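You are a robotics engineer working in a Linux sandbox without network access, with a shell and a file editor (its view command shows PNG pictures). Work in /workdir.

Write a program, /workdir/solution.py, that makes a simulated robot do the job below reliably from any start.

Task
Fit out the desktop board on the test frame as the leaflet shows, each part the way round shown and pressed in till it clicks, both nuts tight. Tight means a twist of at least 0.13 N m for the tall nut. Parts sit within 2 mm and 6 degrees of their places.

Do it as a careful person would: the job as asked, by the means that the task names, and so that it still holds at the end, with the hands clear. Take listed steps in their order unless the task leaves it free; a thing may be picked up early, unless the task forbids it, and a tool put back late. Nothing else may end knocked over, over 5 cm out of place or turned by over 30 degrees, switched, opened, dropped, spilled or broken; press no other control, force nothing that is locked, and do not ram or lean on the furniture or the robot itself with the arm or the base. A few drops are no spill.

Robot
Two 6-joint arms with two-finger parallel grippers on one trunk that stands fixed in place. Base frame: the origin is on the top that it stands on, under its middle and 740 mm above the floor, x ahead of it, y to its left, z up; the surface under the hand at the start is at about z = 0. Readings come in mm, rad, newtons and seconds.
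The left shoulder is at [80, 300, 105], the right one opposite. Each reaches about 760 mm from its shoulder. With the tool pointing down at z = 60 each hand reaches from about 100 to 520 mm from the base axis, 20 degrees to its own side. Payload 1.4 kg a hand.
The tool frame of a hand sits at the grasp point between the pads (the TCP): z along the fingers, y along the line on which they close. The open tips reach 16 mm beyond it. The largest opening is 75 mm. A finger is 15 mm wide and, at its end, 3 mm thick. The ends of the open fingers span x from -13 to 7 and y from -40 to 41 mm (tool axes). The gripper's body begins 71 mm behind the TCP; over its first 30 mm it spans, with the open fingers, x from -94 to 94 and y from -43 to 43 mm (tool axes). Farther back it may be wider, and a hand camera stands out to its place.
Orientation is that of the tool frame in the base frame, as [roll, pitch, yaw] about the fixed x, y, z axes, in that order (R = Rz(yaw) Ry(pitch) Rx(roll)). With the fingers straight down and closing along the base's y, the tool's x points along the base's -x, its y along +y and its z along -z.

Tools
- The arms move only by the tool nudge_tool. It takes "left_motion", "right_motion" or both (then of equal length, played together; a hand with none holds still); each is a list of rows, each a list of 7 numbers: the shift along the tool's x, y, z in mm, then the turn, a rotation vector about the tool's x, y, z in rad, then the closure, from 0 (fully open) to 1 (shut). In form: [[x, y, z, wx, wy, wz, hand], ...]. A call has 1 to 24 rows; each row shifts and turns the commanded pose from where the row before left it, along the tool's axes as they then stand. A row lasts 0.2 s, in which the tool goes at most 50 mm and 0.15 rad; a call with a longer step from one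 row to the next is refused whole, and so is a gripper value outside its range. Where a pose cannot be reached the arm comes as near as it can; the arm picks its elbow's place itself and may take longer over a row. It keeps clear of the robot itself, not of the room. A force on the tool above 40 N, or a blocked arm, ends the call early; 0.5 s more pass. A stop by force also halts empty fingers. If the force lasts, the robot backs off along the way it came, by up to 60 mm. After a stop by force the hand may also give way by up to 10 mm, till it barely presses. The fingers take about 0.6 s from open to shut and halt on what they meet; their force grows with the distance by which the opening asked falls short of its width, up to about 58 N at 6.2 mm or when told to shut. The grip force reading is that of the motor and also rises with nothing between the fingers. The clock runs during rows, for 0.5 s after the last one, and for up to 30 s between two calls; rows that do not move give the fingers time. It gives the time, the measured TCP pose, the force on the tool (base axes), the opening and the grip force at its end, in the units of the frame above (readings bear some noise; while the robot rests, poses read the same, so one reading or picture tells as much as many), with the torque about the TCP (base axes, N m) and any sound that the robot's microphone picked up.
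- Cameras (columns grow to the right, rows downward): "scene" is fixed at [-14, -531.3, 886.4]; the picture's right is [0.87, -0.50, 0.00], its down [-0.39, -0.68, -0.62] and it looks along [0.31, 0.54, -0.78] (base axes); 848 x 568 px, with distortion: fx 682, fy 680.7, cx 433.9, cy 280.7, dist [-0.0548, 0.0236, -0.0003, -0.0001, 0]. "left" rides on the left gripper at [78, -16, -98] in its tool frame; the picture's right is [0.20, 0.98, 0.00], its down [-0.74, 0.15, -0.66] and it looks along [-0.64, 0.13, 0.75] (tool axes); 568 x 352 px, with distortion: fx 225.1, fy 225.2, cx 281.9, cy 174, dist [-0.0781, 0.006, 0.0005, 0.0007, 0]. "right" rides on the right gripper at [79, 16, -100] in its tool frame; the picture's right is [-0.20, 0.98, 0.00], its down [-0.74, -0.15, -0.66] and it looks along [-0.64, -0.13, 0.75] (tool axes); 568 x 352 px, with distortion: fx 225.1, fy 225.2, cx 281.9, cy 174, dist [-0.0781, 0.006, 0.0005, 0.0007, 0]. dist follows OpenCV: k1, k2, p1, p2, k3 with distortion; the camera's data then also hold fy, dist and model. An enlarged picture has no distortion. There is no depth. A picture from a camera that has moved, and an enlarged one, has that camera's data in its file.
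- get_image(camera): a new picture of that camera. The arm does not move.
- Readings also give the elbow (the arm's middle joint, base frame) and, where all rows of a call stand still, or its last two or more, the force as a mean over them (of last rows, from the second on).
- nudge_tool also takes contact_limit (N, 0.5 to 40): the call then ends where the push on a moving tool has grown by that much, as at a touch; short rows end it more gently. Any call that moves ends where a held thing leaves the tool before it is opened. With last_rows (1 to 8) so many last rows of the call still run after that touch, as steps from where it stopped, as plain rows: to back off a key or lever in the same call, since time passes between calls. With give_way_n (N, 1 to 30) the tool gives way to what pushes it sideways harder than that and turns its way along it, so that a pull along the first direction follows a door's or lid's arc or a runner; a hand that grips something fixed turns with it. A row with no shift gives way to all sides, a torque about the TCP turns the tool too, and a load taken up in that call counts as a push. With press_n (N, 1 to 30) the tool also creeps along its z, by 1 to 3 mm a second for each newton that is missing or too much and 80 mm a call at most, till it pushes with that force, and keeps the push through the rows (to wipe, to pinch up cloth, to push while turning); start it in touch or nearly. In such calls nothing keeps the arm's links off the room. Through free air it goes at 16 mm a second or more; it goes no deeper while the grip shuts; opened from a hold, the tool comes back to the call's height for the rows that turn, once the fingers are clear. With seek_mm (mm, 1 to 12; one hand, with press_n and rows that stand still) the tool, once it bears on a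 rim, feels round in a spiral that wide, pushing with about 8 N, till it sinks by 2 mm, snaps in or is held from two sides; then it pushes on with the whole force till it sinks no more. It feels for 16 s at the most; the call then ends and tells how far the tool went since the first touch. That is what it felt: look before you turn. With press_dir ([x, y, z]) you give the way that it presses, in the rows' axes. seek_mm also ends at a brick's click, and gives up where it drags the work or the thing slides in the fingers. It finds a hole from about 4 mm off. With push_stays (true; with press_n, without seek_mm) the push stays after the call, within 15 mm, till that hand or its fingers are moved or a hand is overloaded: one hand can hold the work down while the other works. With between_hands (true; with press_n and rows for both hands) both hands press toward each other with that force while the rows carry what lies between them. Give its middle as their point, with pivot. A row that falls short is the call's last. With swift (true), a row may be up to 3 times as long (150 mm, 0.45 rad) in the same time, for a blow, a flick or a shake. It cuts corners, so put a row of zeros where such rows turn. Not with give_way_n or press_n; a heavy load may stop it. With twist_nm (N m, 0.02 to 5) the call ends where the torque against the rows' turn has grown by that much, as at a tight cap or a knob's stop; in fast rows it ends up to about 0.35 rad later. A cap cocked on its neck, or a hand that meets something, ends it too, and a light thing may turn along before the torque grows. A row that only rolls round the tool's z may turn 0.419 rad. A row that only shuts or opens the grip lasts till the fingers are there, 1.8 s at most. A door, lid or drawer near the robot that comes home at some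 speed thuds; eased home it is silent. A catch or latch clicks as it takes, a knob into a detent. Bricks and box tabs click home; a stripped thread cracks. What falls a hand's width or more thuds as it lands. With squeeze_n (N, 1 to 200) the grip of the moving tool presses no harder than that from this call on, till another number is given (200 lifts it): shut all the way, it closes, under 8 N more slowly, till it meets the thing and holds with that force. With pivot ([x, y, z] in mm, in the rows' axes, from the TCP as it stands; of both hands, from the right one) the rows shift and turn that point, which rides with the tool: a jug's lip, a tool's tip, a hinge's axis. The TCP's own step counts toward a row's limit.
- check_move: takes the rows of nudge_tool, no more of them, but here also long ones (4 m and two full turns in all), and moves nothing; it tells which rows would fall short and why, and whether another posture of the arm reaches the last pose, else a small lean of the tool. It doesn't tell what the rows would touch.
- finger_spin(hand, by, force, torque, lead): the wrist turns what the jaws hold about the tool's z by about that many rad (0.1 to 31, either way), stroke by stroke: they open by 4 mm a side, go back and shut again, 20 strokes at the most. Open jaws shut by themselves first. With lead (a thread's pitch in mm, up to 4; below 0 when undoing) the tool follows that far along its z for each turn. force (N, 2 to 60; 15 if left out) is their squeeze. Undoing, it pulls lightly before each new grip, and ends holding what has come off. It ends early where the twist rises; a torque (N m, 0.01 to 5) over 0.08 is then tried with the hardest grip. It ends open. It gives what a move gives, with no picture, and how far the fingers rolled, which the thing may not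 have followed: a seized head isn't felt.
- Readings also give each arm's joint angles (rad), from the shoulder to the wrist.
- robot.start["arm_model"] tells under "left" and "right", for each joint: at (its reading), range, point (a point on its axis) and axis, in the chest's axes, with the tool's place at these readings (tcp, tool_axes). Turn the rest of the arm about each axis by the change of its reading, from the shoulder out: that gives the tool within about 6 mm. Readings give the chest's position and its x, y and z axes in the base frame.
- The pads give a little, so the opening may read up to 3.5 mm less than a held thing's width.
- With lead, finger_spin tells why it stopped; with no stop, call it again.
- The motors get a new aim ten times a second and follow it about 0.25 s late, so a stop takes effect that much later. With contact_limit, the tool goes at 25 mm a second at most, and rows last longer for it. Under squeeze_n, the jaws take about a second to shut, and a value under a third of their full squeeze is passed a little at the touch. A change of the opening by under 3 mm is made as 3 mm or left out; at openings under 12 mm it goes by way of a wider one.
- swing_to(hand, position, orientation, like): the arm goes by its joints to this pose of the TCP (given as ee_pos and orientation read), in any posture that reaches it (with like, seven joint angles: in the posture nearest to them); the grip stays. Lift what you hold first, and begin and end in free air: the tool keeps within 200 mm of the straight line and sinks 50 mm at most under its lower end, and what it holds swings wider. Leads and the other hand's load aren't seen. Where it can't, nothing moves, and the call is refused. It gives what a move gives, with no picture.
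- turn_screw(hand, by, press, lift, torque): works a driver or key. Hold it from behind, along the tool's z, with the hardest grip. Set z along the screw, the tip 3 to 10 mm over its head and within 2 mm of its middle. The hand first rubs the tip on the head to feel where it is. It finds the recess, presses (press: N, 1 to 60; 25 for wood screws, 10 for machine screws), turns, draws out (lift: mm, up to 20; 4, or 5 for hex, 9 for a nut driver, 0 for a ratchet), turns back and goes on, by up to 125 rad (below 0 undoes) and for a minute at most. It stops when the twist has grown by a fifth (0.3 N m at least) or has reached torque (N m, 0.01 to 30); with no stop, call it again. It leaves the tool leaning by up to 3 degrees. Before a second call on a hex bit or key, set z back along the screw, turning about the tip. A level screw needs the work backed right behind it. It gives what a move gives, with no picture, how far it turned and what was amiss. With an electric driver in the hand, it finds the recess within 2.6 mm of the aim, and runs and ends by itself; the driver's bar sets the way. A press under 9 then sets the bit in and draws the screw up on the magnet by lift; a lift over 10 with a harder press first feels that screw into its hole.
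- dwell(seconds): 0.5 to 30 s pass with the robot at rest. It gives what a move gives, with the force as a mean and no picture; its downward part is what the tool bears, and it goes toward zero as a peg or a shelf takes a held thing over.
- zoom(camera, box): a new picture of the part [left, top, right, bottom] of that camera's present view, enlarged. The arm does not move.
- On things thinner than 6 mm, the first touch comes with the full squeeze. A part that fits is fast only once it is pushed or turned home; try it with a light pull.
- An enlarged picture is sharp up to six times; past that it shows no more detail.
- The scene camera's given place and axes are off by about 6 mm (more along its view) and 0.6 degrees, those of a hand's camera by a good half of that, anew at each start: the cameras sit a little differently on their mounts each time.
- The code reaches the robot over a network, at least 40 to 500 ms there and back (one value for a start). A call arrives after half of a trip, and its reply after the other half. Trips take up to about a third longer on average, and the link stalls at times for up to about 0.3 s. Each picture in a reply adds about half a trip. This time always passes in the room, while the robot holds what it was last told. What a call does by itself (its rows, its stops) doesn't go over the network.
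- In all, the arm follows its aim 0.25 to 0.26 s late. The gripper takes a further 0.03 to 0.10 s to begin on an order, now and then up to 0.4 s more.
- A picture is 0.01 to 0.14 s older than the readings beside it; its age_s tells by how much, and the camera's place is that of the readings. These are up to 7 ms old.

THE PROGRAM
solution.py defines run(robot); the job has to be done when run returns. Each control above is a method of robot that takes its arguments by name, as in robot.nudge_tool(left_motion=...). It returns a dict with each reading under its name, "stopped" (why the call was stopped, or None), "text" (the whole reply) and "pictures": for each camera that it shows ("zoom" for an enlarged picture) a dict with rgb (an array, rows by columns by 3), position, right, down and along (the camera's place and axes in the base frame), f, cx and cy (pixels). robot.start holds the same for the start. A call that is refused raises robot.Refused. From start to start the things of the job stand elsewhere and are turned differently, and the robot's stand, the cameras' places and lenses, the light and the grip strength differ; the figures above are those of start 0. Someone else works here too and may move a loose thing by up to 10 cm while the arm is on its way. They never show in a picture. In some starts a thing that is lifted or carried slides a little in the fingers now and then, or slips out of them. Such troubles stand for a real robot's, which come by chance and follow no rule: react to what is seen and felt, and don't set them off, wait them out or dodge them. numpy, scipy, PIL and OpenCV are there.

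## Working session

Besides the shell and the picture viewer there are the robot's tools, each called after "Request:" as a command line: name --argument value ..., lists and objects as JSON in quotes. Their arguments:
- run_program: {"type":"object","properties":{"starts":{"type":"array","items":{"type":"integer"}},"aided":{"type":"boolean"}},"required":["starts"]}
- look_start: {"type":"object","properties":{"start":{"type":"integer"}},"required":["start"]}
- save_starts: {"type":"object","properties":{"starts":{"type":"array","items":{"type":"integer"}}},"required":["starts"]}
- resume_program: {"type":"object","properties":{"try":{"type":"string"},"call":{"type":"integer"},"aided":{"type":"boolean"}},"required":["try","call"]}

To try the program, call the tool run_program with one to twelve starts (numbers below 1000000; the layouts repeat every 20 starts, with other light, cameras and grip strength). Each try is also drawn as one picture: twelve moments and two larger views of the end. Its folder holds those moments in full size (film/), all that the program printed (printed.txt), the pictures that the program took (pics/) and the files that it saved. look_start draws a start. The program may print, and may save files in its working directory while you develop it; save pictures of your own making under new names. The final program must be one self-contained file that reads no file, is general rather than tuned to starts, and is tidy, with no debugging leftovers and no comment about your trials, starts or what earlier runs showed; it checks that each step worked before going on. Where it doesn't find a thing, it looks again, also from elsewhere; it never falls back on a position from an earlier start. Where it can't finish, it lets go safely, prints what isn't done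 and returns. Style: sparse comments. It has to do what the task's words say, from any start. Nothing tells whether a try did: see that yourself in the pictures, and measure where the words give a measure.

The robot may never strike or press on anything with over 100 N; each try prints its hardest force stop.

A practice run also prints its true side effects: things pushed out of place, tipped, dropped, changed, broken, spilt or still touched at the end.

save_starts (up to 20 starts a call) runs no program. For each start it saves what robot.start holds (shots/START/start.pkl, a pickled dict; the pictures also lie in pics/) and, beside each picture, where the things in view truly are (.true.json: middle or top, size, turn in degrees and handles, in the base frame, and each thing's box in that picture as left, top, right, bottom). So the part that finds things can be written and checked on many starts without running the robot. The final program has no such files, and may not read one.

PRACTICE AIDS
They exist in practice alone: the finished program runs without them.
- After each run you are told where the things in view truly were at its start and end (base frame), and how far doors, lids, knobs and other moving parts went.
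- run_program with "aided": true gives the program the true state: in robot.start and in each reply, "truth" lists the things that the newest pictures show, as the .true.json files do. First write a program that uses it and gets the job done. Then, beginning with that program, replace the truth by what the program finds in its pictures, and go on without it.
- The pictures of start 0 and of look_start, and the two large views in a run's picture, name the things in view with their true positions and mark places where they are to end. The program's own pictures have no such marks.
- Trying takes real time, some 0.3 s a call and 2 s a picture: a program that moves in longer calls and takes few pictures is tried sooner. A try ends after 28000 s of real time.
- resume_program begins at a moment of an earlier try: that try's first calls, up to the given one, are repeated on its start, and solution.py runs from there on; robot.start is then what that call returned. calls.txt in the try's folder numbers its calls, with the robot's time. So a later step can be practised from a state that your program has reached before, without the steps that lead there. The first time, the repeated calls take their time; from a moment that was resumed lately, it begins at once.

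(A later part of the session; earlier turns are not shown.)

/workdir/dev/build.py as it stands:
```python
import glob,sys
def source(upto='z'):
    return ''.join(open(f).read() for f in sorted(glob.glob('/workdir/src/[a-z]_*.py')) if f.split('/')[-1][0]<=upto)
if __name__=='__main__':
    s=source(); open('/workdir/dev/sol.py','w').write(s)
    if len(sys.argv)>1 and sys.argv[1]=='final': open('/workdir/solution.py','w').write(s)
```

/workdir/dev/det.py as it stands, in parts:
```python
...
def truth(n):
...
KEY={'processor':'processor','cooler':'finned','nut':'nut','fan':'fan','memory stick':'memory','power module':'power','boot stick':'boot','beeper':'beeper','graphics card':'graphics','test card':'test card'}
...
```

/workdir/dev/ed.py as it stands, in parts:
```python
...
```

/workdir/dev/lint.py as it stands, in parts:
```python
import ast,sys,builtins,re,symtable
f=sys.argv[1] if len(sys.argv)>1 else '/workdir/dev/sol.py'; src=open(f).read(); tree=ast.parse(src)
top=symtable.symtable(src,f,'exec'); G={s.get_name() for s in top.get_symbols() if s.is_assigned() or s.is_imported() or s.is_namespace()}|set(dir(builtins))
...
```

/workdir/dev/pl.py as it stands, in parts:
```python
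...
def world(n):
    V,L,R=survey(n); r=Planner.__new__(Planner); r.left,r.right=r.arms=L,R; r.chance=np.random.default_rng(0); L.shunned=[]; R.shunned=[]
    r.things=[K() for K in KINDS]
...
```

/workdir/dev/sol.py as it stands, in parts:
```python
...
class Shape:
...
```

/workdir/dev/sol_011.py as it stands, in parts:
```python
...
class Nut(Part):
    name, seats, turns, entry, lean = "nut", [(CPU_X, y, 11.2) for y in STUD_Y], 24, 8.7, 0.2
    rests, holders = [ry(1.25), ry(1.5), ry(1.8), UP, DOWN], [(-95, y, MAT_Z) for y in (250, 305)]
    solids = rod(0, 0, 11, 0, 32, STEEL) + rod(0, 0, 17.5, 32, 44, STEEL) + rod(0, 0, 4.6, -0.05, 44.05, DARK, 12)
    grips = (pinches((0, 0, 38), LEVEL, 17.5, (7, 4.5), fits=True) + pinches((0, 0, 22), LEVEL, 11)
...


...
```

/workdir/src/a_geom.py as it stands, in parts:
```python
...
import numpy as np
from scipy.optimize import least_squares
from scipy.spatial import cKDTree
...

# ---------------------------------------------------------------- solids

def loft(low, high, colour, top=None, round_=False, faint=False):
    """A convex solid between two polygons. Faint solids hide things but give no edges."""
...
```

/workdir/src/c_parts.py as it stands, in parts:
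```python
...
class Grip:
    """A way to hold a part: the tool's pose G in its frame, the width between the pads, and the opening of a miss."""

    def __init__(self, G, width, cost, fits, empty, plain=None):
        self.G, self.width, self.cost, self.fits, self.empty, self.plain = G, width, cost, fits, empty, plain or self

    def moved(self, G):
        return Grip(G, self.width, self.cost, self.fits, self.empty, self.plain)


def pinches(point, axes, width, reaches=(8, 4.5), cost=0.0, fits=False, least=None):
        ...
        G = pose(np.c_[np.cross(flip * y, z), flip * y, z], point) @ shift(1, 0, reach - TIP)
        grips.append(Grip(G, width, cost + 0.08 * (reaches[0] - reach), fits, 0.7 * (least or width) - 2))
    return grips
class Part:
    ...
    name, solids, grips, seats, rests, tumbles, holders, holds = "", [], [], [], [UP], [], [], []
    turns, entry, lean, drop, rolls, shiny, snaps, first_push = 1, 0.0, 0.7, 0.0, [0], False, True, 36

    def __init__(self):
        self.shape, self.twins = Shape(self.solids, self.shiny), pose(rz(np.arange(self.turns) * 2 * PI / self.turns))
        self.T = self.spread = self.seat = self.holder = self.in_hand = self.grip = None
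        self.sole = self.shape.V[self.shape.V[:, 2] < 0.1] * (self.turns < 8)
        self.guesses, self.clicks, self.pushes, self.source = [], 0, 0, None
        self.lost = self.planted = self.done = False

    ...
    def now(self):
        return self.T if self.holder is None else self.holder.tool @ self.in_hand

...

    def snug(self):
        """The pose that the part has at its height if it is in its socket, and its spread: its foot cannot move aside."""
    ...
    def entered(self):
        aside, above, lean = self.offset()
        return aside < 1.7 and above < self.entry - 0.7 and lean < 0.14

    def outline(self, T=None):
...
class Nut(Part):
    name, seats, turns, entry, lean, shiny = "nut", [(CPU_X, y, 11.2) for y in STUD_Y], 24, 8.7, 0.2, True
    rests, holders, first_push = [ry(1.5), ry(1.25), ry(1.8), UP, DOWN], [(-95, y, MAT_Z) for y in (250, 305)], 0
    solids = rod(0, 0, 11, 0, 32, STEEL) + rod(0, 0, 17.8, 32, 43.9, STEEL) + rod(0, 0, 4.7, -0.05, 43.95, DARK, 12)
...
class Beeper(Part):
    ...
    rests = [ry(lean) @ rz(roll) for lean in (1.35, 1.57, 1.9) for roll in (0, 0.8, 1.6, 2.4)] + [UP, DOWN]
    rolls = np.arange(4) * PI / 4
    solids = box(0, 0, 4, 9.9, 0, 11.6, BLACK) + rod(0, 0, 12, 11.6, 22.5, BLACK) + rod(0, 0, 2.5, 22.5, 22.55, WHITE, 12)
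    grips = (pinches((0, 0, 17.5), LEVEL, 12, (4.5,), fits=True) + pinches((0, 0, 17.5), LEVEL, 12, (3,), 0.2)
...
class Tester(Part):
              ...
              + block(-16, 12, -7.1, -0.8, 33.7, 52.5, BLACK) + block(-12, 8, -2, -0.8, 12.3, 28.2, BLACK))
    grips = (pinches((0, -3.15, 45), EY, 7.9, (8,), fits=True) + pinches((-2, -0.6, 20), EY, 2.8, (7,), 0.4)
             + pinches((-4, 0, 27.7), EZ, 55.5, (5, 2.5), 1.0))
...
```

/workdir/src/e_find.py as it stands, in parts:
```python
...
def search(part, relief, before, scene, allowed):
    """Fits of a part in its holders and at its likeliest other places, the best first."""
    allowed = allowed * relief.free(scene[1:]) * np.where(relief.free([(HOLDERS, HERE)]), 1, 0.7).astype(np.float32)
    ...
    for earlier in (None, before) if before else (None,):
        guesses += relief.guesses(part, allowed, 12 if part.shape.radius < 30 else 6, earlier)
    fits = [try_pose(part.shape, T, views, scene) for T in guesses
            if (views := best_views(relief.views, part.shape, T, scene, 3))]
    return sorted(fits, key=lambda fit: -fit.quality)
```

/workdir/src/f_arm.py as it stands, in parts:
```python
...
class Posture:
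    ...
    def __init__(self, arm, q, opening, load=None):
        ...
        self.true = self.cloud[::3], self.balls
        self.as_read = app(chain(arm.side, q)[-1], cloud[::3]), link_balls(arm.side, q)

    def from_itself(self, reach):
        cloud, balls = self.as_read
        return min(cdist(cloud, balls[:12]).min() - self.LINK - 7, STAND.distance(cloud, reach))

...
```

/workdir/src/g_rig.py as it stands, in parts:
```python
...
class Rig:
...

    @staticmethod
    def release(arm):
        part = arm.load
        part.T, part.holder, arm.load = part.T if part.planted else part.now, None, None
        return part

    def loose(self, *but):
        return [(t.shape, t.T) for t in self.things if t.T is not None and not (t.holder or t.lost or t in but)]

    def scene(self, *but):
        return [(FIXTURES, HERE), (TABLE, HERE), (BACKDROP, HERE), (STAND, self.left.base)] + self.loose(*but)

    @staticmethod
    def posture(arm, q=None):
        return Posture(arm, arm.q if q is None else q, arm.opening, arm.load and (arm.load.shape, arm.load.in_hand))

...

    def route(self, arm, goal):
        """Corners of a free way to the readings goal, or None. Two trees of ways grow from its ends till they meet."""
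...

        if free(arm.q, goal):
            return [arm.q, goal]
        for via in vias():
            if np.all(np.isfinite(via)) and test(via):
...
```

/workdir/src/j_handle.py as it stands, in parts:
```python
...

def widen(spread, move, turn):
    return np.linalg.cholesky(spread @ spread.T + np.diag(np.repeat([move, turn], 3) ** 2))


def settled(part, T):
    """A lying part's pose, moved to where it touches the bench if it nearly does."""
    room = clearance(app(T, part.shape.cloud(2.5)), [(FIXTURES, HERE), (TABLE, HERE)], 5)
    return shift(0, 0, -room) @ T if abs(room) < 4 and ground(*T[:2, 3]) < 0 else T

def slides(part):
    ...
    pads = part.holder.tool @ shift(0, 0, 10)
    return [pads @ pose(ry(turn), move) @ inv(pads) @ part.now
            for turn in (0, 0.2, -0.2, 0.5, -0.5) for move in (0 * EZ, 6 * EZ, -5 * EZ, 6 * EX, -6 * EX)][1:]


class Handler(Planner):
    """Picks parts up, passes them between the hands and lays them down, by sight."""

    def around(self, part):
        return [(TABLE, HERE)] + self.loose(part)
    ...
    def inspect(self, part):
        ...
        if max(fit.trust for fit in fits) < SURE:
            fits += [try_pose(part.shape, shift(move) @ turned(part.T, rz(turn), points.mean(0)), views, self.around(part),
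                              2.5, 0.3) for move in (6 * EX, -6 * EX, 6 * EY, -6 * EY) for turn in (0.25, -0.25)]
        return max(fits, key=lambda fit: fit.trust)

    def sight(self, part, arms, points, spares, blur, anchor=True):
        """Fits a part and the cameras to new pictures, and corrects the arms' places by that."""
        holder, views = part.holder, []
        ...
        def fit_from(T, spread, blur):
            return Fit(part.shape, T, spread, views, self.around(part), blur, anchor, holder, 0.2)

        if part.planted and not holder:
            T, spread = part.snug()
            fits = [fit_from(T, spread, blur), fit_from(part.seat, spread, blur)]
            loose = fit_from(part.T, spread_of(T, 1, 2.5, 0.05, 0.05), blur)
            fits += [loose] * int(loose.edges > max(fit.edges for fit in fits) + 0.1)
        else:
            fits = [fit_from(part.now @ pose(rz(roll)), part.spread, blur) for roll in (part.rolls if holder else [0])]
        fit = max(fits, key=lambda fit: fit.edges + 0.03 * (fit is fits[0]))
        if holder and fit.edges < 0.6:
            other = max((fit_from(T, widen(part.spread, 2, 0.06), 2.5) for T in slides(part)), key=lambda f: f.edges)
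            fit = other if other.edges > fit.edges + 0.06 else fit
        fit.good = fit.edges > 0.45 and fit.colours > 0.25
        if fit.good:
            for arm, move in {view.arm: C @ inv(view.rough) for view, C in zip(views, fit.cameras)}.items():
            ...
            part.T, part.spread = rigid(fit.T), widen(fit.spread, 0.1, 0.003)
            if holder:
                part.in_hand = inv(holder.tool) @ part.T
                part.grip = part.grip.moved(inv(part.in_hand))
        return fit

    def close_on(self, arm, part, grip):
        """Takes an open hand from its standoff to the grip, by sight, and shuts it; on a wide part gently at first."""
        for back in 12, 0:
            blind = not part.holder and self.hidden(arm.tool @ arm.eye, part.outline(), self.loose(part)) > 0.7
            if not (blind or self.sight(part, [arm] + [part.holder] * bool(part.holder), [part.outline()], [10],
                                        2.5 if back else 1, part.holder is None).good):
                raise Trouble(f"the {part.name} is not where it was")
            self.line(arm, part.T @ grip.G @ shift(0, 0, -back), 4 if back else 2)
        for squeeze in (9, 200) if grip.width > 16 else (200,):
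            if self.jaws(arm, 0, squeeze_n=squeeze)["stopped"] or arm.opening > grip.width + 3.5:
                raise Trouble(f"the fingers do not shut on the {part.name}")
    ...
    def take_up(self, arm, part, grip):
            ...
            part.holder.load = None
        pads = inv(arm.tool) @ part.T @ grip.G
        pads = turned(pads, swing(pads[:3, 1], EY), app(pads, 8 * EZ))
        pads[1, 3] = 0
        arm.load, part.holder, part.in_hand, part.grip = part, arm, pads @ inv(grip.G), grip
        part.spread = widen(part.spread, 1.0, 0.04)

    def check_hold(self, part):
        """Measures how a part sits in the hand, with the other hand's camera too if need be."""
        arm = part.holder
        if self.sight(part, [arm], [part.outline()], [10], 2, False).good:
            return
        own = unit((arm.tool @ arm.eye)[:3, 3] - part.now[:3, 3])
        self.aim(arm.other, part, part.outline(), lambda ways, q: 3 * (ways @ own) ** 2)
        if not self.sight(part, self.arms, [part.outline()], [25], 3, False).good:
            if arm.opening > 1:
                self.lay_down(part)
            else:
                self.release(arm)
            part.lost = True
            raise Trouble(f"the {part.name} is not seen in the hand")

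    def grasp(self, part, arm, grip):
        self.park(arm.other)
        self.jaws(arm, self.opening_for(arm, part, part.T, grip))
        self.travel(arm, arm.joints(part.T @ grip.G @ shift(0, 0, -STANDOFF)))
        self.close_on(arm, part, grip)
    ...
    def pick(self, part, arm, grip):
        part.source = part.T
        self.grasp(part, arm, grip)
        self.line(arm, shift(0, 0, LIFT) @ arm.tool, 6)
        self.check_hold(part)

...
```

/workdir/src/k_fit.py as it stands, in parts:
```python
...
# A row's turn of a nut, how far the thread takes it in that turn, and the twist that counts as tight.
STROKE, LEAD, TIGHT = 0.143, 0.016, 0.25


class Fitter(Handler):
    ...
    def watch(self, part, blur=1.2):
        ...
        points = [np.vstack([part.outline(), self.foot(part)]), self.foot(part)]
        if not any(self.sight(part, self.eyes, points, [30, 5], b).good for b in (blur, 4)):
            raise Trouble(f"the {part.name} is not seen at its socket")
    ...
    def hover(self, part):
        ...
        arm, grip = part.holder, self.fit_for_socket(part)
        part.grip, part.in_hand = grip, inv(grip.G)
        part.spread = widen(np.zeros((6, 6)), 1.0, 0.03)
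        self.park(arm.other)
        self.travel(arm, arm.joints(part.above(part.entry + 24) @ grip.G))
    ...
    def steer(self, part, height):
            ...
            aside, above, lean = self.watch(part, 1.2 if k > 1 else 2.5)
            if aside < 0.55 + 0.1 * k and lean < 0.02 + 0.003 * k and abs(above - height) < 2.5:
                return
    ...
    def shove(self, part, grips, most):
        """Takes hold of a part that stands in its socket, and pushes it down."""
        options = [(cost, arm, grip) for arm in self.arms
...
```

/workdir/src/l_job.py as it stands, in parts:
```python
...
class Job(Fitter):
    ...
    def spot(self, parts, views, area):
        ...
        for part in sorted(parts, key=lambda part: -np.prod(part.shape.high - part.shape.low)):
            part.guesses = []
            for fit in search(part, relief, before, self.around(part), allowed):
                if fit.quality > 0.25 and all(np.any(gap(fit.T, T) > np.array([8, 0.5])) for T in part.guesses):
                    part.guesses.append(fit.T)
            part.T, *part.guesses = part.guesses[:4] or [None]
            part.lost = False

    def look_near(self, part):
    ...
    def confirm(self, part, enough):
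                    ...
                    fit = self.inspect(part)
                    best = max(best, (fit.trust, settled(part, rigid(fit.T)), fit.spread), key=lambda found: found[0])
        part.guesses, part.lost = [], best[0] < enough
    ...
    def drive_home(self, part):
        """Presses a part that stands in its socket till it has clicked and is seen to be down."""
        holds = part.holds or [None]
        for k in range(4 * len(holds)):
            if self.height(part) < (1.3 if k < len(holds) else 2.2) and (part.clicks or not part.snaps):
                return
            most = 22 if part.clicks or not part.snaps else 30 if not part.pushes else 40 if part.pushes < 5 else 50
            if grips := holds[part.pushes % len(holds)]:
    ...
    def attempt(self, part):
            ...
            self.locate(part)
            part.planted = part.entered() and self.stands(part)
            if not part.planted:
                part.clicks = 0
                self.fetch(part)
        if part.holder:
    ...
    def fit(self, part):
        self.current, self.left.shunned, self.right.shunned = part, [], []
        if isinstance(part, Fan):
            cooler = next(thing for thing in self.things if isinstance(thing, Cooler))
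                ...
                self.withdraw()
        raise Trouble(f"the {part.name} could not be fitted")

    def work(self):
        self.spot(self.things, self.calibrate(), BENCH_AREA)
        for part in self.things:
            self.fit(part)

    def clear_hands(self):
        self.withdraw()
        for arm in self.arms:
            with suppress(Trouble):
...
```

View /workdir/start0/pics/000_scene.png

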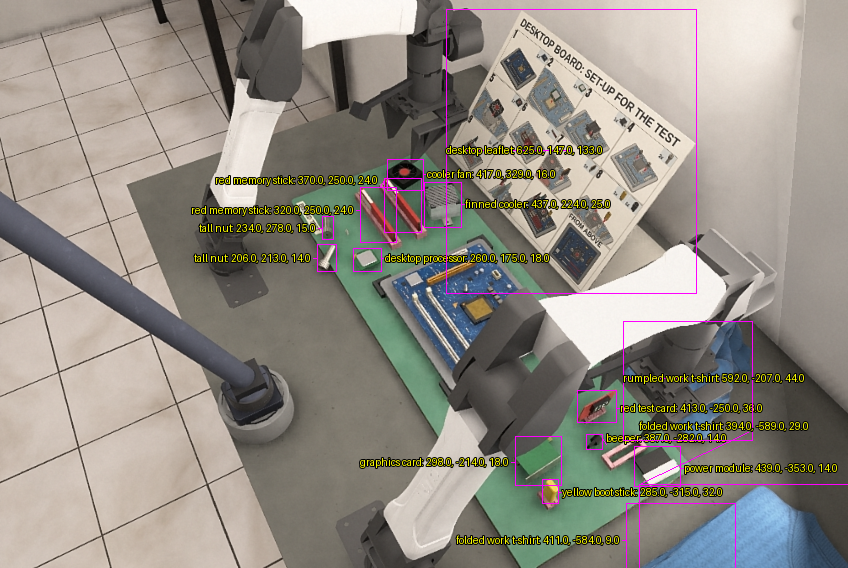

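```bash
cd /workdir; python3 - <<'E'
import sys; sys.path.insert(0,'dev')
from det import *
for n in range(20):
    print(n,[(m[:4],np.round(c[:2]).astype(int).tolist(),[int(s) for s in th.get('size',[])][:2],int(th.get('yaw',0))) for m,c,th in truth(n) if 'leaf' in m or 'rump' in m],end=' ' if n%2==0 else '\n')
E
cat > /tmp/e1.py <<'E'
import sys; sys.path.insert(0,'/workdir/dev')
from ed import sub
# geometry
sub('src/j_handle.py','''def widen(spread, move, turn):
    return np.linalg.cholesky(spread @ spread.T + np.diag(np.repeat([move, turn], 3) ** 2))


''','')
sub('src/a_geom.py','''

# ---------------------------------------------------------------- solids''','''

def widen(spread, move, turn):
    """The spread of a pose (a root of its covariance), with more doubt added."""
    return np.linalg.cholesky(spread @ spread.T + np.diag(np.repeat([move, turn], 3) ** 2))


# ---------------------------------------------------------------- solids''')
sub('src/a_geom.py','from scipy.optimize','from scipy.linalg import block_diag\nfrom scipy.optimize')
# grips
sub('src/c_parts.py','''    """A way to hold a part: the tool's pose G in its frame, the width between the pads, and the opening of a miss."""

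    def __init__(self, G, width, cost, fits, empty, plain=None):
        self.G, self.width, self.cost, self.fits, self.empty, self.plain = G, width, cost, fits, empty, plain or self

    def moved(self, G):
        return Grip(G, self.width, self.cost, self.fits, self.empty, self.plain)
''','''    """A way to hold a part: the tool's pose G in its frame, a point midway between the pads, and their distance.

    A grip that fits is good for setting the part in. At an opening under empty, the fingers hold nothing.
    """

    def __init__(self, G, point, width, cost, fits, empty, plain=None):
        self.G, self.point, self.width, self.cost, self.fits, self.empty = G, point, width, cost, fits, empty
        self.plain = plain or self

    def moved(self, G):
        return Grip(G, self.point, self.width, self.cost, self.fits, self.empty, self.plain)
''')
sub('src/c_parts.py','Grip(G, width, cost + 0.08','Grip(G, point, width, cost + 0.08')
sub('src/c_parts.py','''    turns, entry, lean, drop, rolls, shiny, snaps, first_push = 1, 0.0, 0.7, 0.0, [0], False, True, 36
''','''    turns, entry, lean, drop, rolls, first_push = 1, 0.0, 0.7, 0.0, [0], 36
    shiny, snaps, barrel = False, True, False
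''')
sub('src/c_parts.py','self.holder = self.in_hand = self.grip = None','self.holder = self.grip = None')
sub('src/c_parts.py','''        self.guesses, self.clicks, self.pushes, self.source = [], 0, 0, None
''','''        self.guesses, self.rejected, self.clicks, self.pushes, self.source = [], [], 0, 0, None
''')
sub('src/c_parts.py','self.holder.tool @ self.in_hand','self.holder.tool @ inv(self.grip.G)')
sub('src/c_parts.py','''    def snug(self):''','''    def askew(self):
        """How far the part's middle is beside its place."""
        return norm((app(self.T, self.shape.centre) - app(self.seat, self.shape.centre))[:2])

    def same(self, A, B):
        """Whether two poses of the part amount to one."""
        centre = shift(self.shape.centre)
        return any(np.all(gap(A @ centre, B @ twin @ centre) < np.array([8, 0.5])) for twin in self.twins)

    def pinched(self, T, spread):
        """The pose near T in which the pads lie flat on the held part, and its spread: it can only slide between them."""
        G = inv(T) @ self.holder.tool
        y = G[:3, 1]
        flat = unit(y * ([1, 1, 0] if self.barrel else abs(y) == abs(y).max()))
        G, across = turned(G, swing(y, flat), app(G, 8 * EZ)), np.outer(flat, flat)
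        G = shift(across @ (self.grip.point - G[:3, 3])) @ G
        free = block_diag(UP - across, across + np.outer(EZ, EZ) * self.barrel)
        return self.holder.tool @ inv(G), widen(free @ spread, 0.06, 0.0012)

    def snug(self):''')
sub('src/c_parts.py','''        return aside < 1.7 and above < self.entry - 0.7 and lean < 0.14
''','''        depth = self.entry - above
        return aside < (3 if depth > 3 else 1.7) and depth > min(2, self.entry / 3) and lean < 0.14
''')
sub('src/c_parts.py','''    name, seats, turns, entry, lean, shiny = "nut", [(CPU_X, y, 11.2) for y in STUD_Y], 24, 8.7, 0.2, True
''','''    name, seats, turns, entry, lean = "nut", [(CPU_X, y, 11.2) for y in STUD_Y], 24, 8.7, 0.2
    shiny, snaps, barrel = True, False, True
''')
sub('src/c_parts.py','''    rolls = np.arange(4) * PI / 4
''','''    rolls, barrel = np.arange(4) * PI / 4, True
''')
sub('src/c_parts.py','-4.95','-5.3',3)
sub('src/c_parts.py','(0, -3.15, 45)','(0, -3.35, 45)')
sub('src/g_rig.py','(arm.load.shape, arm.load.in_hand))','(arm.load.shape, inv(arm.load.grip.G)))')
sub('src/k_fit.py','''        part.grip, part.in_hand = grip, inv(grip.G)
        part.spread = widen(np.zeros((6, 6)), 1.0, 0.03)
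''','''        part.grip, part.spread = grip, widen(np.zeros((6, 6)), 1.0, 0.03)
''')
sub('src/j_handle.py','''        pads = inv(arm.tool) @ part.T @ grip.G
        pads = turned(pads, swing(pads[:3, 1], EY), app(pads, 8 * EZ))
        pads[1, 3] = 0
        arm.load, part.holder, part.in_hand, part.grip = part, arm, pads @ inv(grip.G), grip
''','''        arm.load, part.holder, part.grip = part, arm, grip.moved(inv(part.T) @ arm.tool)
''')
sub('src/j_handle.py','''                part.in_hand = inv(holder.tool) @ part.T
                part.grip = part.grip.moved(inv(part.in_hand))
''','''                part.grip = part.grip.moved(inv(part.T) @ holder.tool)
''')
sub('src/j_handle.py','''    return [pads @ pose(ry(turn), move) @ inv(pads) @ part.now
            for turn in (0, 0.2, -0.2, 0.5, -0.5) for move in (0 * EZ, 6 * EZ, -5 * EZ, 6 * EX, -6 * EX)][1:]
''','''    return [pads @ pose(ry(turn), move) @ inv(pads) @ part.now
            for turn in (0, 0.2, -0.2, 0.5, -0.5) for move in (0 * EZ, 6 * EZ, -5 * EZ, 6 * EX, -6 * EX)]


def better(fit, others, margin):
    """A fit, or the best of some others if it meets more edges by a margin."""
    return max([fit, *others], key=lambda other: other.edges + margin * (other is fit))
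''')
sub('src/j_handle.py','''        if part.planted and not holder:
            T, spread = part.snug()
            fits = [fit_from(T, spread, blur), fit_from(part.seat, spread, blur)]
            loose = fit_from(part.T, spread_of(T, 1, 2.5, 0.05, 0.05), blur)
            fits += [loose] * int(loose.edges > max(fit.edges for fit in fits) + 0.1)
        else:
            fits = [fit_from(part.now @ pose(rz(roll)), part.spread, blur) for roll in (part.rolls if holder else [0])]
        fit = max(fits, key=lambda fit: fit.edges + 0.03 * (fit is fits[0]))
        if holder and fit.edges < 0.6:
            other = max((fit_from(T, widen(part.spread, 2, 0.06), 2.5) for T in slides(part)), key=lambda f: f.edges)
            fit = other if other.edges > fit.edges + 0.06 else fit
        fit.good = fit.edges > 0.45 and fit.colours > 0.25
''','''        if holder:
            rolls = part.rolls if gap(part.now, part.seat)[0] > 20 else [0]
            fit, *rolled = (fit_from(*part.pinched(part.now @ pose(rz(roll)), part.spread), blur) for roll in rolls)
            fit, wide = better(fit, rolled, 0.03), widen(part.spread, 2, 0.06)
            if fit.edges < 0.6:
                fit = better(fit, (fit_from(*part.pinched(T, wide), 2.5) for T in slides(part)), 0.06)
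                fit = better(fit, [fit_from(part.now, wide, 2.5)], 0.12)
        elif part.planted:
            T, spread = part.snug()
            fit = better(fit_from(T, spread, blur), [fit_from(part.seat, spread, blur)], 0.03)
            fit = better(fit, [fit_from(part.T, spread_of(T, 1, 2.5, 0.05, 0.05), blur)], 0.1)
        else:
            fit = fit_from(part.T, part.spread, blur)
        fit.good = fit.edges > 0.45 and fit.colours > 0.25 and fit.anchored >= (anchor or 0)
''')
sub('src/j_handle.py','''    def sight(self, part, arms, points, spares, blur, anchor=True):
        """Fits a part and the cameras to new pictures, and corrects the arms' places by that."""''','''    def sight(self, part, arms, points, spares, blur, anchor=None):
        """Fits a part and the cameras to new pictures, and corrects the arms' places by that.

        With an anchor, the cameras are also laid on the fixtures and have to meet that share of their edges.
        """''')
sub('src/j_handle.py','blur, anchor, holder, 0.2)','blur, anchor is not None, holder, 0.2)')
sub('src/j_handle.py','2.5 if back else 1, part.holder is None).good','2.5 if back else 1, None if part.holder else 0).good')
sub('src/j_handle.py','[10], 2, False).good','[10], 2).good')
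sub('src/j_handle.py','[25], 3, False).good','[25], 3).good')
sub('src/k_fit.py','points, [30, 5], b).good','points, [30, 5], b, 0.5).good')
# steer and insert
sub('src/k_fit.py','aside < 0.55 + 0.1 * k and lean < 0.02 + 0.003 * k and abs(above - height) < 2.5:','aside < 0.6 + 0.04 * k * k and lean < 0.02 + 0.001 * k * k and abs(above - height) < 2.5 + 0.2 * k:')
sub('src/k_fit.py','''        arm = part.holder
        for k in range(4):
            self.steer(part, part.entry + 3)
            if part.drop:
                self.line(arm, shift(0, 0, part.drop - 0.5 - part.offset()[1]) @ arm.tool, 1)
            elif k % 2:
                self.press(arm, 9, 8, seek_mm=2.5)
            else:
                self.press(arm, 6, 6 + int(part.entry / 2))
            if part.clicks:
                part.T, part.planted = part.seat, True
                return
            aside, above, _ = self.watch(part, 2.5)
            part.planted = part.entered() or bool(part.drop) and aside < 1 and above < part.entry + 0.6
            if part.planted:
                return
            self.line''','''        """Lowers a held part into its socket; if it stays on the rim, it feels for the way in, and then starts over."""
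        arm = part.holder
        for _ in range(4):
            self.steer(part, part.entry + 3)
            for seeking in False, True:
                if part.drop:
                    self.line(arm, shift(0, 0, part.drop - 0.5 - part.offset()[1]) @ arm.tool, 1)
                elif seeking:
                    self.press(arm, 9, 8, seek_mm=2.5)
                else:
                    self.press(arm, 6, 6 + int(part.entry / 2))
                if part.clicks:
                    part.T, part.planted = part.seat, True
                    return
                aside, above, _ = self.watch(part, 2.5)
                part.planted = part.entered() or bool(part.drop) and aside < 1 and above < part.entry + 0.6
                if part.planted:
                    return
                if aside > 3:
                    break
            self.line''')
sub('src/k_fit.py','''        self.grasp(part, arm, grip)
        self.push(part, arm, most)
''','''        upright, askew = swing(part.T[:3, 2], EZ), part.askew() > ASKEW
        self.grasp(part, arm, grip)
        if askew:
            self.line(arm, turned(arm.tool, upright, part.T[:3, 3]), 0.5)
        self.push(part, arm, most)
''')
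sub('src/k_fit.py','"""Takes hold of a part that stands in its socket, and pushes it down."""','"""Takes hold of a part that stands in its socket, sets it upright and pushes it down."""')
sub('src/k_fit.py','''STROKE, LEAD, TIGHT = 0.143, 0.016, 0.25
''','''STROKE, LEAD, TIGHT = 0.143, 0.016, 0.25
ASKEW = 1.4
''')
# self room
sub('src/f_arm.py','''        self.as_read = app(chain(arm.side, q)[-1], cloud[::3]), link_balls(arm.side, q)
''','''        self.as_read = app(chain(arm.side, q)[-1], cloud[::3]), link_balls(arm.side, q)
        self.berths = self.LINK + np.where((cloud[::3, 2:] > -90) & (cloud[::3, 2:] < -45), 15, 7)
''')
sub('src/f_arm.py','cdist(cloud, balls[:12]).min() - self.LINK - 7','np.min(cdist(cloud, balls[:12]) - self.berths)')
# low way and backdrop
sub('src/g_rig.py','''        return [(FIXTURES, HERE), (TABLE, HERE), (BACKDROP, HERE), (STAND, self.left.base)] + self.loose(*but)
''','''        """What the arms keep clear of; the backdrop gives way a little to a part that lies at its foot."""
        part = self.current
        give = np.clip(part.outline(part.T)[:, 0].max() + 18 - BACKDROP.low[0], 0, 25) if part and part.T is not None else 0
        return [(FIXTURES, HERE), (TABLE, HERE), (BACKDROP, shift(give * EX)), (STAND, self.left.base)] + self.loose(*but)
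''')
sub('src/g_rig.py','''        if free(arm.q, goal):
            return [arm.q, goal]
''','''        for corners in self.low_ways(arm, goal) if arm.load else [[arm.q, goal]]:
            if all(map(test, corners[1:-1])) and all(map(free, corners, corners[1:])):
                return corners
''')
sub('src/g_rig.py','''    def route(self, arm, goal):''','''    @staticmethod
    def low_ways(arm, goal):
        """Ways to the readings goal on which a load is carried no higher than it would be on the joints' own way."""
        t = np.linspace(0, 1, 7)[:, None]
        T = arm.tool_at(arm.q + t * (goal - arm.q))
        level = T[0, :3, 3] + t * (T[-1] - T[0])[:3, 3]
        for arch in 0, 25, 50, 80:
            P = level + arch * (4 * t * (1 - t)) ** 0.5 * EZ
            corners = arm.joints(pose(T[:, :3, :3], P)[1:-1])
            if P[:, 2].max() < T[:, 2, 3].max() - 15 and np.all(np.isfinite(corners)):
                yield [arm.q, *corners, goal]
        yield [arm.q, goal]

    def route(self, arm, goal):''')
# search
sub('src/e_find.py','12 if part.shape.radius < 30 else 6','30 if part.shape.radius < 30 else 8')
sub('src/l_job.py','''            part.guesses = []
            for fit in search(part, relief, before, self.around(part), allowed):
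                if fit.quality > 0.25 and all(np.any(gap(fit.T, T) > np.array([8, 0.5])) for T in part.guesses):
                    part.guesses.append(fit.T)
            part.T, *part.guesses = part.guesses[:4] or [None]
''','''            part.guesses = []
            fits = [fit for fit in search(part, relief, before, self.around(part), allowed) if fit.quality > 0.25]
            for fit in sorted(fits, key=lambda fit: -fit.quality * 0.6 ** sum(part.same(fit.T, T) for T in part.rejected)):
                if not any(part.same(fit.T, T) for T in part.guesses):
                    part.guesses.append(fit.T)
            part.T, *part.guesses = part.guesses[:7] or [None]
''')
sub('src/e_find.py','''    fits = [try_pose(part.shape, T, views, scene) for T in guesses
            if (views := best_views(relief.views, part.shape, T, scene, 3))]
    return sorted(fits, key=lambda fit: -fit.quality)
''','''    return [try_pose(part.shape, T, views, scene) for T in guesses
            if (views := best_views(relief.views, part.shape, T, scene, 3))]
''')
sub('src/e_find.py','at its likeliest other places, the best first.','at its likeliest other places.')
sub('src/l_job.py','''                    best = max(best, (fit.trust''','''                    part.rejected += [T] * int(fit.trust < DOUBTFUL)
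                    best = max(best, (fit.trust''')
sub('src/j_handle.py','''            fits += [try_pose(part.shape, shift(move) @ turned(part.T, rz(turn), points.mean(0)), views, self.around(part),
                              2.5, 0.3) for move in (6 * EX, -6 * EX, 6 * EY, -6 * EY) for turn in (0.25, -0.25)]
''','''            tries = [(0 * EX, PI), *itertools.product((6 * EX, -6 * EX, 6 * EY, -6 * EY), (0.25, -0.25))]
            fits += [try_pose(part.shape, shift(move) @ turned(part.T, rz(turn), app(part.T, part.shape.centre)), views,
                              self.around(part), 2.5, 0.3) for move, turn in tries]
''')
# review
sub('src/l_job.py','''            if self.height(part) < (1.3 if k < len(holds) else 2.2) and (part.clicks or not part.snaps):
                return
''','''            down = self.height(part) < (2.2 if part.done or k >= len(holds) else 1.3)
            if down and (part.clicks or not part.snaps) and (part.askew() < ASKEW or not part.holds):
                return
''')
sub('src/l_job.py','has clicked and is seen to be down."""','has clicked and is seen to be down and upright."""')
sub('src/l_job.py','''            part.planted = part.entered() and self.stands(part)
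            if not part.planted:
                part.clicks = 0
''','''            part.planted = part.entered() and (self.stands(part) or part.done)
            if not part.planted:
                part.clicks, part.done = 0, False
''')
sub('src/l_job.py','if isinstance(part, Fan):','if isinstance(part, Fan) and not part.done:')
sub('src/l_job.py','''        for part in self.things:
            self.fit(part)
''','''        for part in self.things:
            self.fit(part)
        for part in self.things:
            if part.snaps:
                self.fit(part)
''')
sub('src/l_job.py','''    def work(self):
''','''    def work(self):
        """Fits all parts, and then looks over those that click, which later work may have disturbed."""
''')
E
python3 /tmp/e1.py && python3 dev/build.py && python3 dev/lint.py
```

```text
0 [('rump', [237, -207], [], 0), ('desk', [270, 147], [420, 193], -89)] 1 [('rump', [237, -207], [], 0), ('desk', [270, 240], [420, 193], -87)]
2 [('rump', [237, -207], [], 0), ('desk', [276, 171], [420, 193], -91)] 3 [('desk', [259, 196], [420, 193], -90)]
4 [('rump', [237, -207], [], 0), ('desk', [249, 215], [420, 193], -92)] 5 [('desk', [272, 146], [420, 193], -87), ('rump', [237, -207], [], 0)]
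6 [('rump', [237, -207], [], 0), ('desk', [277, 171], [420, 193], -92)] 7 [('rump', [237, -207], [], 0), ('desk', [266, 136], [420, 193], -91)]
8 [('rump', [237, -207], [], 0), ('desk', [265, 144], [420, 193], -88)] 9 [('rump', [237, -207], [], 0), ('desk', [246, 149], [420, 193], -90)]
10 [('rump', [237, -207], [], 0), ('desk', [262, 194], [420, 193], -87)] 11 [('rump', [237, -207], [], 0), ('desk', [268, 129], [420, 193], -87)]
12 [('rump', [237, -207], [], 0), ('desk', [254, 136], [420, 193], -91)] 13 [('rump', [237, -207], [], 0), ('desk', [263, 143], [420, 193], -92)]
14 [('rump', [237, -207], [], 0), ('desk', [271, 184], [420, 193], -90)] 15 [('rump', [237, -207], [], 0), ('desk', [272, 117], [420, 193], -92)]
16 [('rump', [237, -207], [], 0), ('desk', [270, 243], [420, 193], -87)] 17 [('rump', [237, -207], [], 0), ('desk', [268, 210], [420, 193], -88)]
18 [('rump', [237, -207], [], 0), ('desk', [272, 162], [420, 193], -91)] 19 [('rump', [237, -207], [], 0), ('desk', [281, 221], [420, 193], -90)]
unused: []
long lines: [] lines 2443
```

```bash
cd /workdir; python3 - <<'E'
import sys; sys.path.insert(0,'/workdir/dev')
from ed import sub
sub('src/g_rig.py','.max() + 18 - BACKDROP','.max() + 12 - BACKDROP')
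sub('src/l_job.py','''        raise Trouble(f"the {part.name} could not be fitted")''','''        part.done = False
        raise Trouble(f"the {part.name} could not be fitted")''')
sub('dev/pl.py','r.chance=np','r.current=None; r.chance=np')
E
python3 dev/build.py
(python3 dev/det3.py 'runs/025*/first.pkl' > /tmp/d1.txt 2>&1 &  python3 dev/det3.py 'runs/024*/first.pkl' > /tmp/d2.txt 2>&1; wait); cat /tmp/d1.txt /tmp/d2.txt
```

```text
025 20 39s
025 21 40s
025 24 39s
025 30 38s
025 32 37s
025 33 39s nut:MISS
025 34 40s
025 35 40s
025 37 38s nut:MISS
025 38 39s nut:2
024 11 38s nut:2 nut:2
024 16 38s nut:1
024 19 38s
024 2 38s nut:1
024 3 37s nut:MISS
024 5 40s
024 6 40s nut:MISS
024 7 39s beep:MISS
024 8 41s
024 9 40s
```

```bash
cd /workdir; cat > /tmp/u6.py <<'E'
import sys,glob; sys.path.insert(0,'/workdir/dev')
from det import *
kind=sys.argv[1]; ims=[]
for run in sys.argv[2:]:
    d=glob.glob(f'/workdir/runs/{run}')[0]; n=int(d.split('start')[1]); TR=truth(n%20); V=pickle.load(open(d+'/first.pkl','rb'))
    job=pickle.load(open(sorted(glob.glob(d+'/cp/*'))[0],'rb'))
    for p in job.things: p.shape=Shape(type(p).solids,p.shiny)
    rel=Relief(V,*BENCH_AREA); p=[t for t in job.things if t.name==kind][0]
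    scene=[(TABLE,HERE)]+[(t.shape,t.T) for t in job.things if t.name not in('nut','beeper')]
    allowed=np.float32(ground(rel.P[...,0],rel.P[...,1])<0)*rel.free(scene[1:])*np.where(rel.free([(HOLDERS,HERE)]),1,.7).astype(np.float32)
    G=rel.guesses(p,allowed,50); tr=[(x,th) for m,x,th in TR if KEY[kind] in m]
    print(run,'truth',[(x.round(),th['tilt']) for x,th in tr]); out=[]
    for k,T in enumerate(G):
        c=app(T,p.shape.centre); true=any(norm(c-x)<12 for x,_ in tr)
        if k<30 or true:
            f=try_pose(p.shape,T,best_views(V,p.shape,T,scene,3),scene); ok=any(norm(app(f.T,p.shape.centre)-x)<7 for x,_ in tr)
            out.append((-f.quality,true,f"{k}{'*' if ok else '?' if true else ''}({c[0]:.0f},{c[1]:.0f})e{f.edges*100:.0f}c{f.colours*100:.0f}q{f.quality*100:.0f}"))
    print(' '.join(s for i,(q,t,s) in enumerate(sorted(out)) if i<10 or t))
    for x,_ in tr:
        for v in best_views(V,p.shape,shift(x)@shift(-p.shape.centre),scene,2):
            im=cv2.getRectSubPix(np.ascontiguousarray(v.rgb[...,::-1]),(110,110),tuple(map(float,v.project(x))))
            ims.append(cv2.resize((np.clip(im,0,1)*255).astype(np.uint8),None,fx=1.6,fy=1.6,interpolation=cv2.INTER_CUBIC))
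mont(ims,'/tmp/a.png',8,1)
E
python3 /tmp/u6.py nut 025_start33 025_start37 024_start3 024_start6
```

```text
025_start33 truth [(array([-135.,  342.,  -14.]), 85), (array([ 10., 390., -18.]), 98)]
21*(-134,342)e81c58q61 0*(12,390)e73c58q56 5(-82,110)e63c68q52 22(-134,312)e67c55q49 2(-136,298)e68c51q49 24(12,-186)e71c45q48 17(-136,300)e65c50q46 4(50,-318)e72c40q46 11(44,-170)e67c47q46 1*(10,390)e63c51q45 44*(16,390)e46c49q32
025_start37 truth [(array([-140.,  304.,  -14.]), 85), (array([ 53., 370., -14.]), 82)]
7(46,-174)e74c52q54 0*(52,368)e71c55q53 6(-6,-172)e68c58q52 2*(52,372)e67c57q51 24*(-136,302)e68c55q51 26*(50,372)e66c56q50 9(-92,96)e61c66q49 21(12,-186)e65c56q49 15(6,-184)e65c52q47 1(48,-318)e69c45q46 22*(-136,298)e63c50q44
024_start3 truth [(array([-43., 401., -22.]), 85), (array([-163.,  144.,  -22.]), 85)]
0*(-44,400)e80c66q65 1*(-162,144)e70c55q52 13(-136,344)e76c43q50 4(50,-318)e77c42q50 7(-94,-96)e59c61q46 3*(-44,400)e59c59q45 16(-6,-174)e59c57q44 19(46,-174)e58c56q44 5(68,-312)e62c49q44 6(-94,96)e57c58q44 2*(-162,148)e55c54q40 10*(-162,148)e53c51q38
024_start6 truth [(array([-132.,   56.,  -14.]), 85), (array([-123.,  377.,  -16.]), 106)]
0*(-134,56)e83c63q66 12*(-132,54)e67c56q50 24(42,-170)e71c49q50 14(-122,392)e69c50q49 2(48,-318)e76c38q47 13(-136,344)e67c49q47 8(-136,298)e69c45q46 19(-118,396)e64c51q46 3(-82,110)e60c57q46 1*(-122,380)e64c51q45 31*(-126,382)e59c48q41 10*(-122,378)e60c43q39 34?(-126,368)e56c45q38
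```

```bash
cd /workdir; cat > /tmp/v4.py <<'E'
import sys,glob; sys.path.insert(0,'/workdir/dev')
from det import *
for run in sys.argv[2:]:
    d=f'/workdir/runs/{run}'; n=int(d.split('start')[1]); TR=truth(n%20); V=pickle.load(open(d+'/first.pkl','rb'))
    job=Job.__new__(Job); job.things=[K() for K in KINDS]; job.first_views=None
    job.spot(job.things,V,BENCH_AREA)
    print(run,[(x.round(),th['tilt']) for m,x,th in TR if KEY[sys.argv[1]] in m])
    for p in job.things:
        if p.name==sys.argv[1]: print('  ',*[f'{app(T,p.shape.centre).round().astype(int)}{np.degrees(angle(T[:3,2],EZ)):.0f}'.replace('  ',' ') for T in [p.T]+p.guesses])
E
(python3 /tmp/v4.py nut 025_start33 025_start37 > /tmp/d1.txt & python3 /tmp/v4.py nut 024_start3 024_start6 > /tmp/d2.txt; wait); cat /tmp/d1.txt /tmp/d2.txt
```

```text
025_start33 [(array([-135.,  342.,  -14.]), 85), (array([ 10., 390., -18.]), 98)]
   [ 12 390 -18]88 [-135 342 -11]72 [-79 111 -4]94 [-135 312 -15]89 [-138 298 -17]93 [ 45 -173 -15]99 [ 12 -185 -15]88
   [-135 342 -11]72 [-79 111 -4]94 [-135 312 -15]89 [-138 298 -17]93 [ 45 -173 -15]99 [ 12 -185 -15]88 [ 50 -315 -14]92
025_start37 [(array([-140.,  304.,  -14.]), 85), (array([ 53., 370., -14.]), 82)]
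   [ 52 372 -14]86 [ 45 -173 -14]96 [ -6 -173 -18]90 [-137 303 -10]73 [ 53 370 -15]88 [-93 96 -6]83 [ 13 -186 -14]90
   [ 45 -173 -14]96 [ -6 -173 -18]90 [-137 303 -10]73 [-93 96 -6]83 [ 13 -186 -14]90 [  7 -183  -9]83 [ 49 -316 -13]92
024_start3 [(array([-43., 401., -22.]), 85), (array([-163.,  144.,  -22.]), 85)]
   [-43 400 -21]86 [-162 145 -18]73 [-138 344 -17]87 [ 50 -315 -14]92 [-94 -97 -5]92 [-42 400 -23]96 [ -5 -173 -11]92
   [-162 145 -18]73 [-138 344 -17]87 [ 50 -315 -14]92 [-94 -97 -5]92 [ -5 -173 -11]92 [ 45 -173 -13]108 [ 68 -312  -7]78
024_start6 [(array([-132.,   56.,  -14.]), 85), (array([-123.,  377.,  -16.]), 106)]
   [-133  56 -15]84 [-122 393  -8]177 [-134 353 -11]77 [-138 299 -16]90 [-118 396  -5]7 [-122 379 -18]86 [-135 343 -15]79
   [-122 393  -8]177 [-134 353 -11]77 [-138 299 -16]90 [-118 396  -5]7 [-122 379 -18]86 [-135 343 -15]79 [-94 -94 -5]86
```

View /tmp/a.png

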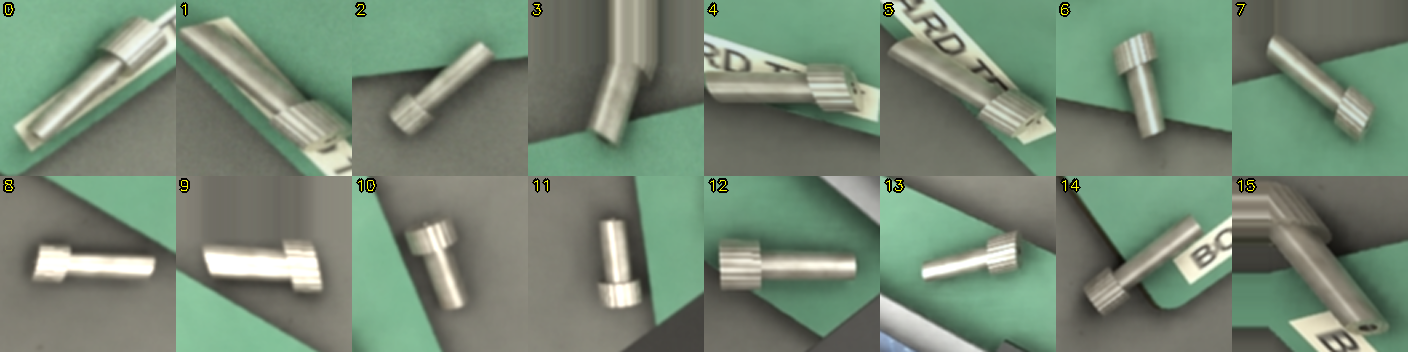

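```bash
cd /workdir; sed -i 's/-th\[.tilt.\])<12/-th["tilt"])<17/' dev/det3.py; (python3 dev/pl.py 0 1 2 3 4 5 6 8 9 10 > /tmp/d1.txt 2>&1 & python3 dev/pl.py 11 12 13 14 15 16 17 18 19 7 > /tmp/d2.txt 2>&1; wait); cat /tmp/d1.txt /tmp/d2.txt | sed -E 's/ [a-z]{3} [lr]-?[01]\.[0-9]\/[0-9]+//g' | cut -c1-200
```

```text
0 16s pro l2.2/15 nut lr2.7/0 nut rl3.5/0 pow rl4.2/30 bee rl2.6/15 gra NONE tes r2.2/30
1 16s nut lr2.5/0 nut lr3.1/0 pow rlr4.4/0 bee rl4.8/30 gra NONE
2 14s nut lr2.3/0 nut lr2.6/0 pow rlr4.4/0 bee rlr4.7/0 gra NONE
3 16s nut lrl4.4/0 nut lrl6.6/0 pow rl2.6/15 bee rl3.1/0 gra NONE tes lrl6.2/15
4 17s nut lr2.6/0 nut lr2.5/0 pow rlr4.4/0 bee rl4.4/30 gra NONE
5 17s nut lr3.2/0 nut rl3.5/0 pow lr2.9/15 bee lr5.8/15 gra NONE tes rlrl6.2/15
6 16s nut lr2.8/0 nut lr2.8/0 pow rlr4.3/0 bee rlr5.4/0 gra NONE
8 17s nut lr3.6/0 nut lr2.7/0 pow rlr5.2/0 bee lr2.1/0 gra NONE
9 16s nut lr2.9/0 nut lr2.4/0 fan l4.2/30 pow rlr4.5/0 bee rlr4.7/0 gra NONE
10 21s pro l2.2/15 nut lr3.4/0 nut rl3.4/0 pow rl4.4/30 bee rl5.0/15 gra NONE tes r2.5/30
11 13s nut lr3.4/0 nut lr2.9/0 fan l2.0/30 pow rlr4.4/0 bee rl4.4/30 gra NONE tes rl3.1/15
12 15s pro r2.2/15 nut lr2.8/0 nut lr2.7/0 pow rlr4.4/0 bee lr3.1/15 gra NONE
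13 16s nut lr2.8/0 nut lr2.7/0 pow rlr4.4/0 bee rl5.2/30 gra NONE
14 16s nut lr3.0/0 nut lr2.7/0 pow rlr4.3/0 bee rl5.1/30 gra NONE
15 16s nut lr2.9/0 nut lrl4.6/0 pow rl4.0/30 bee rlr5.6/15 gra NONE tes r3.0/30
16 23s nut NONE nut lr5.3/0 pow rlr4.3/0 bee NONE gra NONE
17 19s nut lr2.6/0 nut lr3.6/0 pow rlr4.3/0 bee rl3.8/0 gra NONE
18 20s nut lr2.9/0 nut lrl3.9/0 pow rl4.1/30 bee rlr5.8/15 gra NONE tes r2.4/30
19 16s pro l2.2/15 nut lr3.7/0 nut lr4.4/0 bee NONE gra NONE tes r2.4/30
7 17s pro l2.8/15 coo NONE nut lr4.2/0 mem NONE pow rlr4.4/0 gra NONE
```

```bash
cd /workdir; cat > /tmp/v5.py <<'E'
import sys; sys.path.insert(0,'/workdir/dev')
from pl import *
def peak(arm,c): 
    P=arm.tool_at(Rig.divide(arm,c,10,.08))[:,:3,3]; return f'{P[:,2].max():.0f}'
for n in sys.argv[1:]:
    r=world(int(n)); out=[]
    for a in r.arms: a.q=PARKED.copy(); a.other=r.left if a is r.right else r.right
    for p in r.things:
        pl=r.plan(p,p.T)
        if pl:
            legs=[]; T0=shift(0,0,LIFT)@p.T
            for k,(a,g) in enumerate(pl):
                T1=r.meeting(a,p,g,pl[k+1][1]) if k+1<len(pl) else p.above(p.entry+24)
                a.q=a.joints(T0@g.G); a.opening=g.width; a.load=p; p.holder=a; p.grip=g; goal=a.joints(T1@g.G); t=time.time()
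                c=r.route(a,goal); dt=time.time()-t; lw=r.low_ways; r.low_ways=lambda a,g:[[a.q,g]]; c0=r.route(a,goal); del r.low_ways
                legs.append(f"{peak(a,c0) if c0 else None}"+(f">{peak(a,c)}" if c and len(c)==7 else '')+(f'({dt:.0f}s)' if dt>2 else '')); T0=T1; a.q=PARKED.copy(); a.load=None; p.holder=None; a.opening=75
            out.append(p.name[:3]+' '+','.join(legs))
        p.T=p.seat
    print(n,' '.join(out),flush=True)
E
sleep 200; (python3 /tmp/v5.py 0 1 2 > /tmp/d3.txt 2>&1 & python3 /tmp/v5.py 12 17 4 > /tmp/d4.txt 2>&1; wait); cat /tmp/d3.txt /tmp/d4.txt
```

```text
0 pro 95 coo 114 nut 148,299 nut 111,160 fan 101 mem 112 mem 110 pow 114,135 boo None(8s) bee 114,None(15s) tes 162
numpy/linalg/_linalg.py:2431: RuntimeWarning: invalid value encountered in det
  r = _umath_linalg.det(a, signature=signature)
Traceback (most recent call last):
  File "/tmp/v5.py", line 15, in <module>
    c=r.route(a,goal); dt=time.time()-t; lw=r.low_ways; r.low_ways=lambda a,g:[[a.q,g]]; c0=r.route(a,goal); del r.low_ways
  File "/workdir/dev/sol.py", line 1441, in route
    if all(map(test, corners[1:-1])) and all(map(free, corners, corners[1:])):
                                         ~~~^^^^^^^^^^^^^^^^^^^^^^^^^^^^^^^^^
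  File "/workdir/dev/sol.py", line 1421, in free
    path = self.divide(arm, [a, b], 10, 0.08)
  File "/workdir/dev/sol.py", line 1376, in divide
    Rotation.from_matrix(D[:, :3, :3]).magnitude() / turn)
    ~~~~~~~~~~~~~~~~~~~~^^^^^^^^^^^^^^
  File "scipy/spatial/transform/_rotation.pyx", line 1159, in scipy.spatial.transform._rotation.Rotation.from_matrix
numpy.linalg.LinAlgError: SVD did not converge
numpy/linalg/_linalg.py:2431: RuntimeWarning: invalid value encountered in det
  r = _umath_linalg.det(a, signature=signature)
Traceback (most recent call last):
  File "/tmp/v5.py", line 15, in <module>
    c=r.route(a,goal); dt=time.time()-t; lw=r.low_ways; r.low_ways=lambda a,g:[[a.q,g]]; c0=r.route(a,goal); del r.low_ways
  File "/workdir/dev/sol.py", line 1441, in route
    if all(map(test, corners[1:-1])) and all(map(free, corners, corners[1:])):
                                         ~~~^^^^^^^^^^^^^^^^^^^^^^^^^^^^^^^^^
  File "/workdir/dev/sol.py", line 1421, in free
    path = self.divide(arm, [a, b], 10, 0.08)
  File "/workdir/dev/sol.py", line 1376, in divide
    Rotation.from_matrix(D[:, :3, :3]).magnitude() / turn)
    ~~~~~~~~~~~~~~~~~~~~^^^^^^^^^^^^^^
  File "scipy/spatial/transform/_rotation.pyx", line 1159, in scipy.spatial.transform._rotation.Rotation.from_matrix
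numpy.linalg.LinAlgError: SVD did not converge
```

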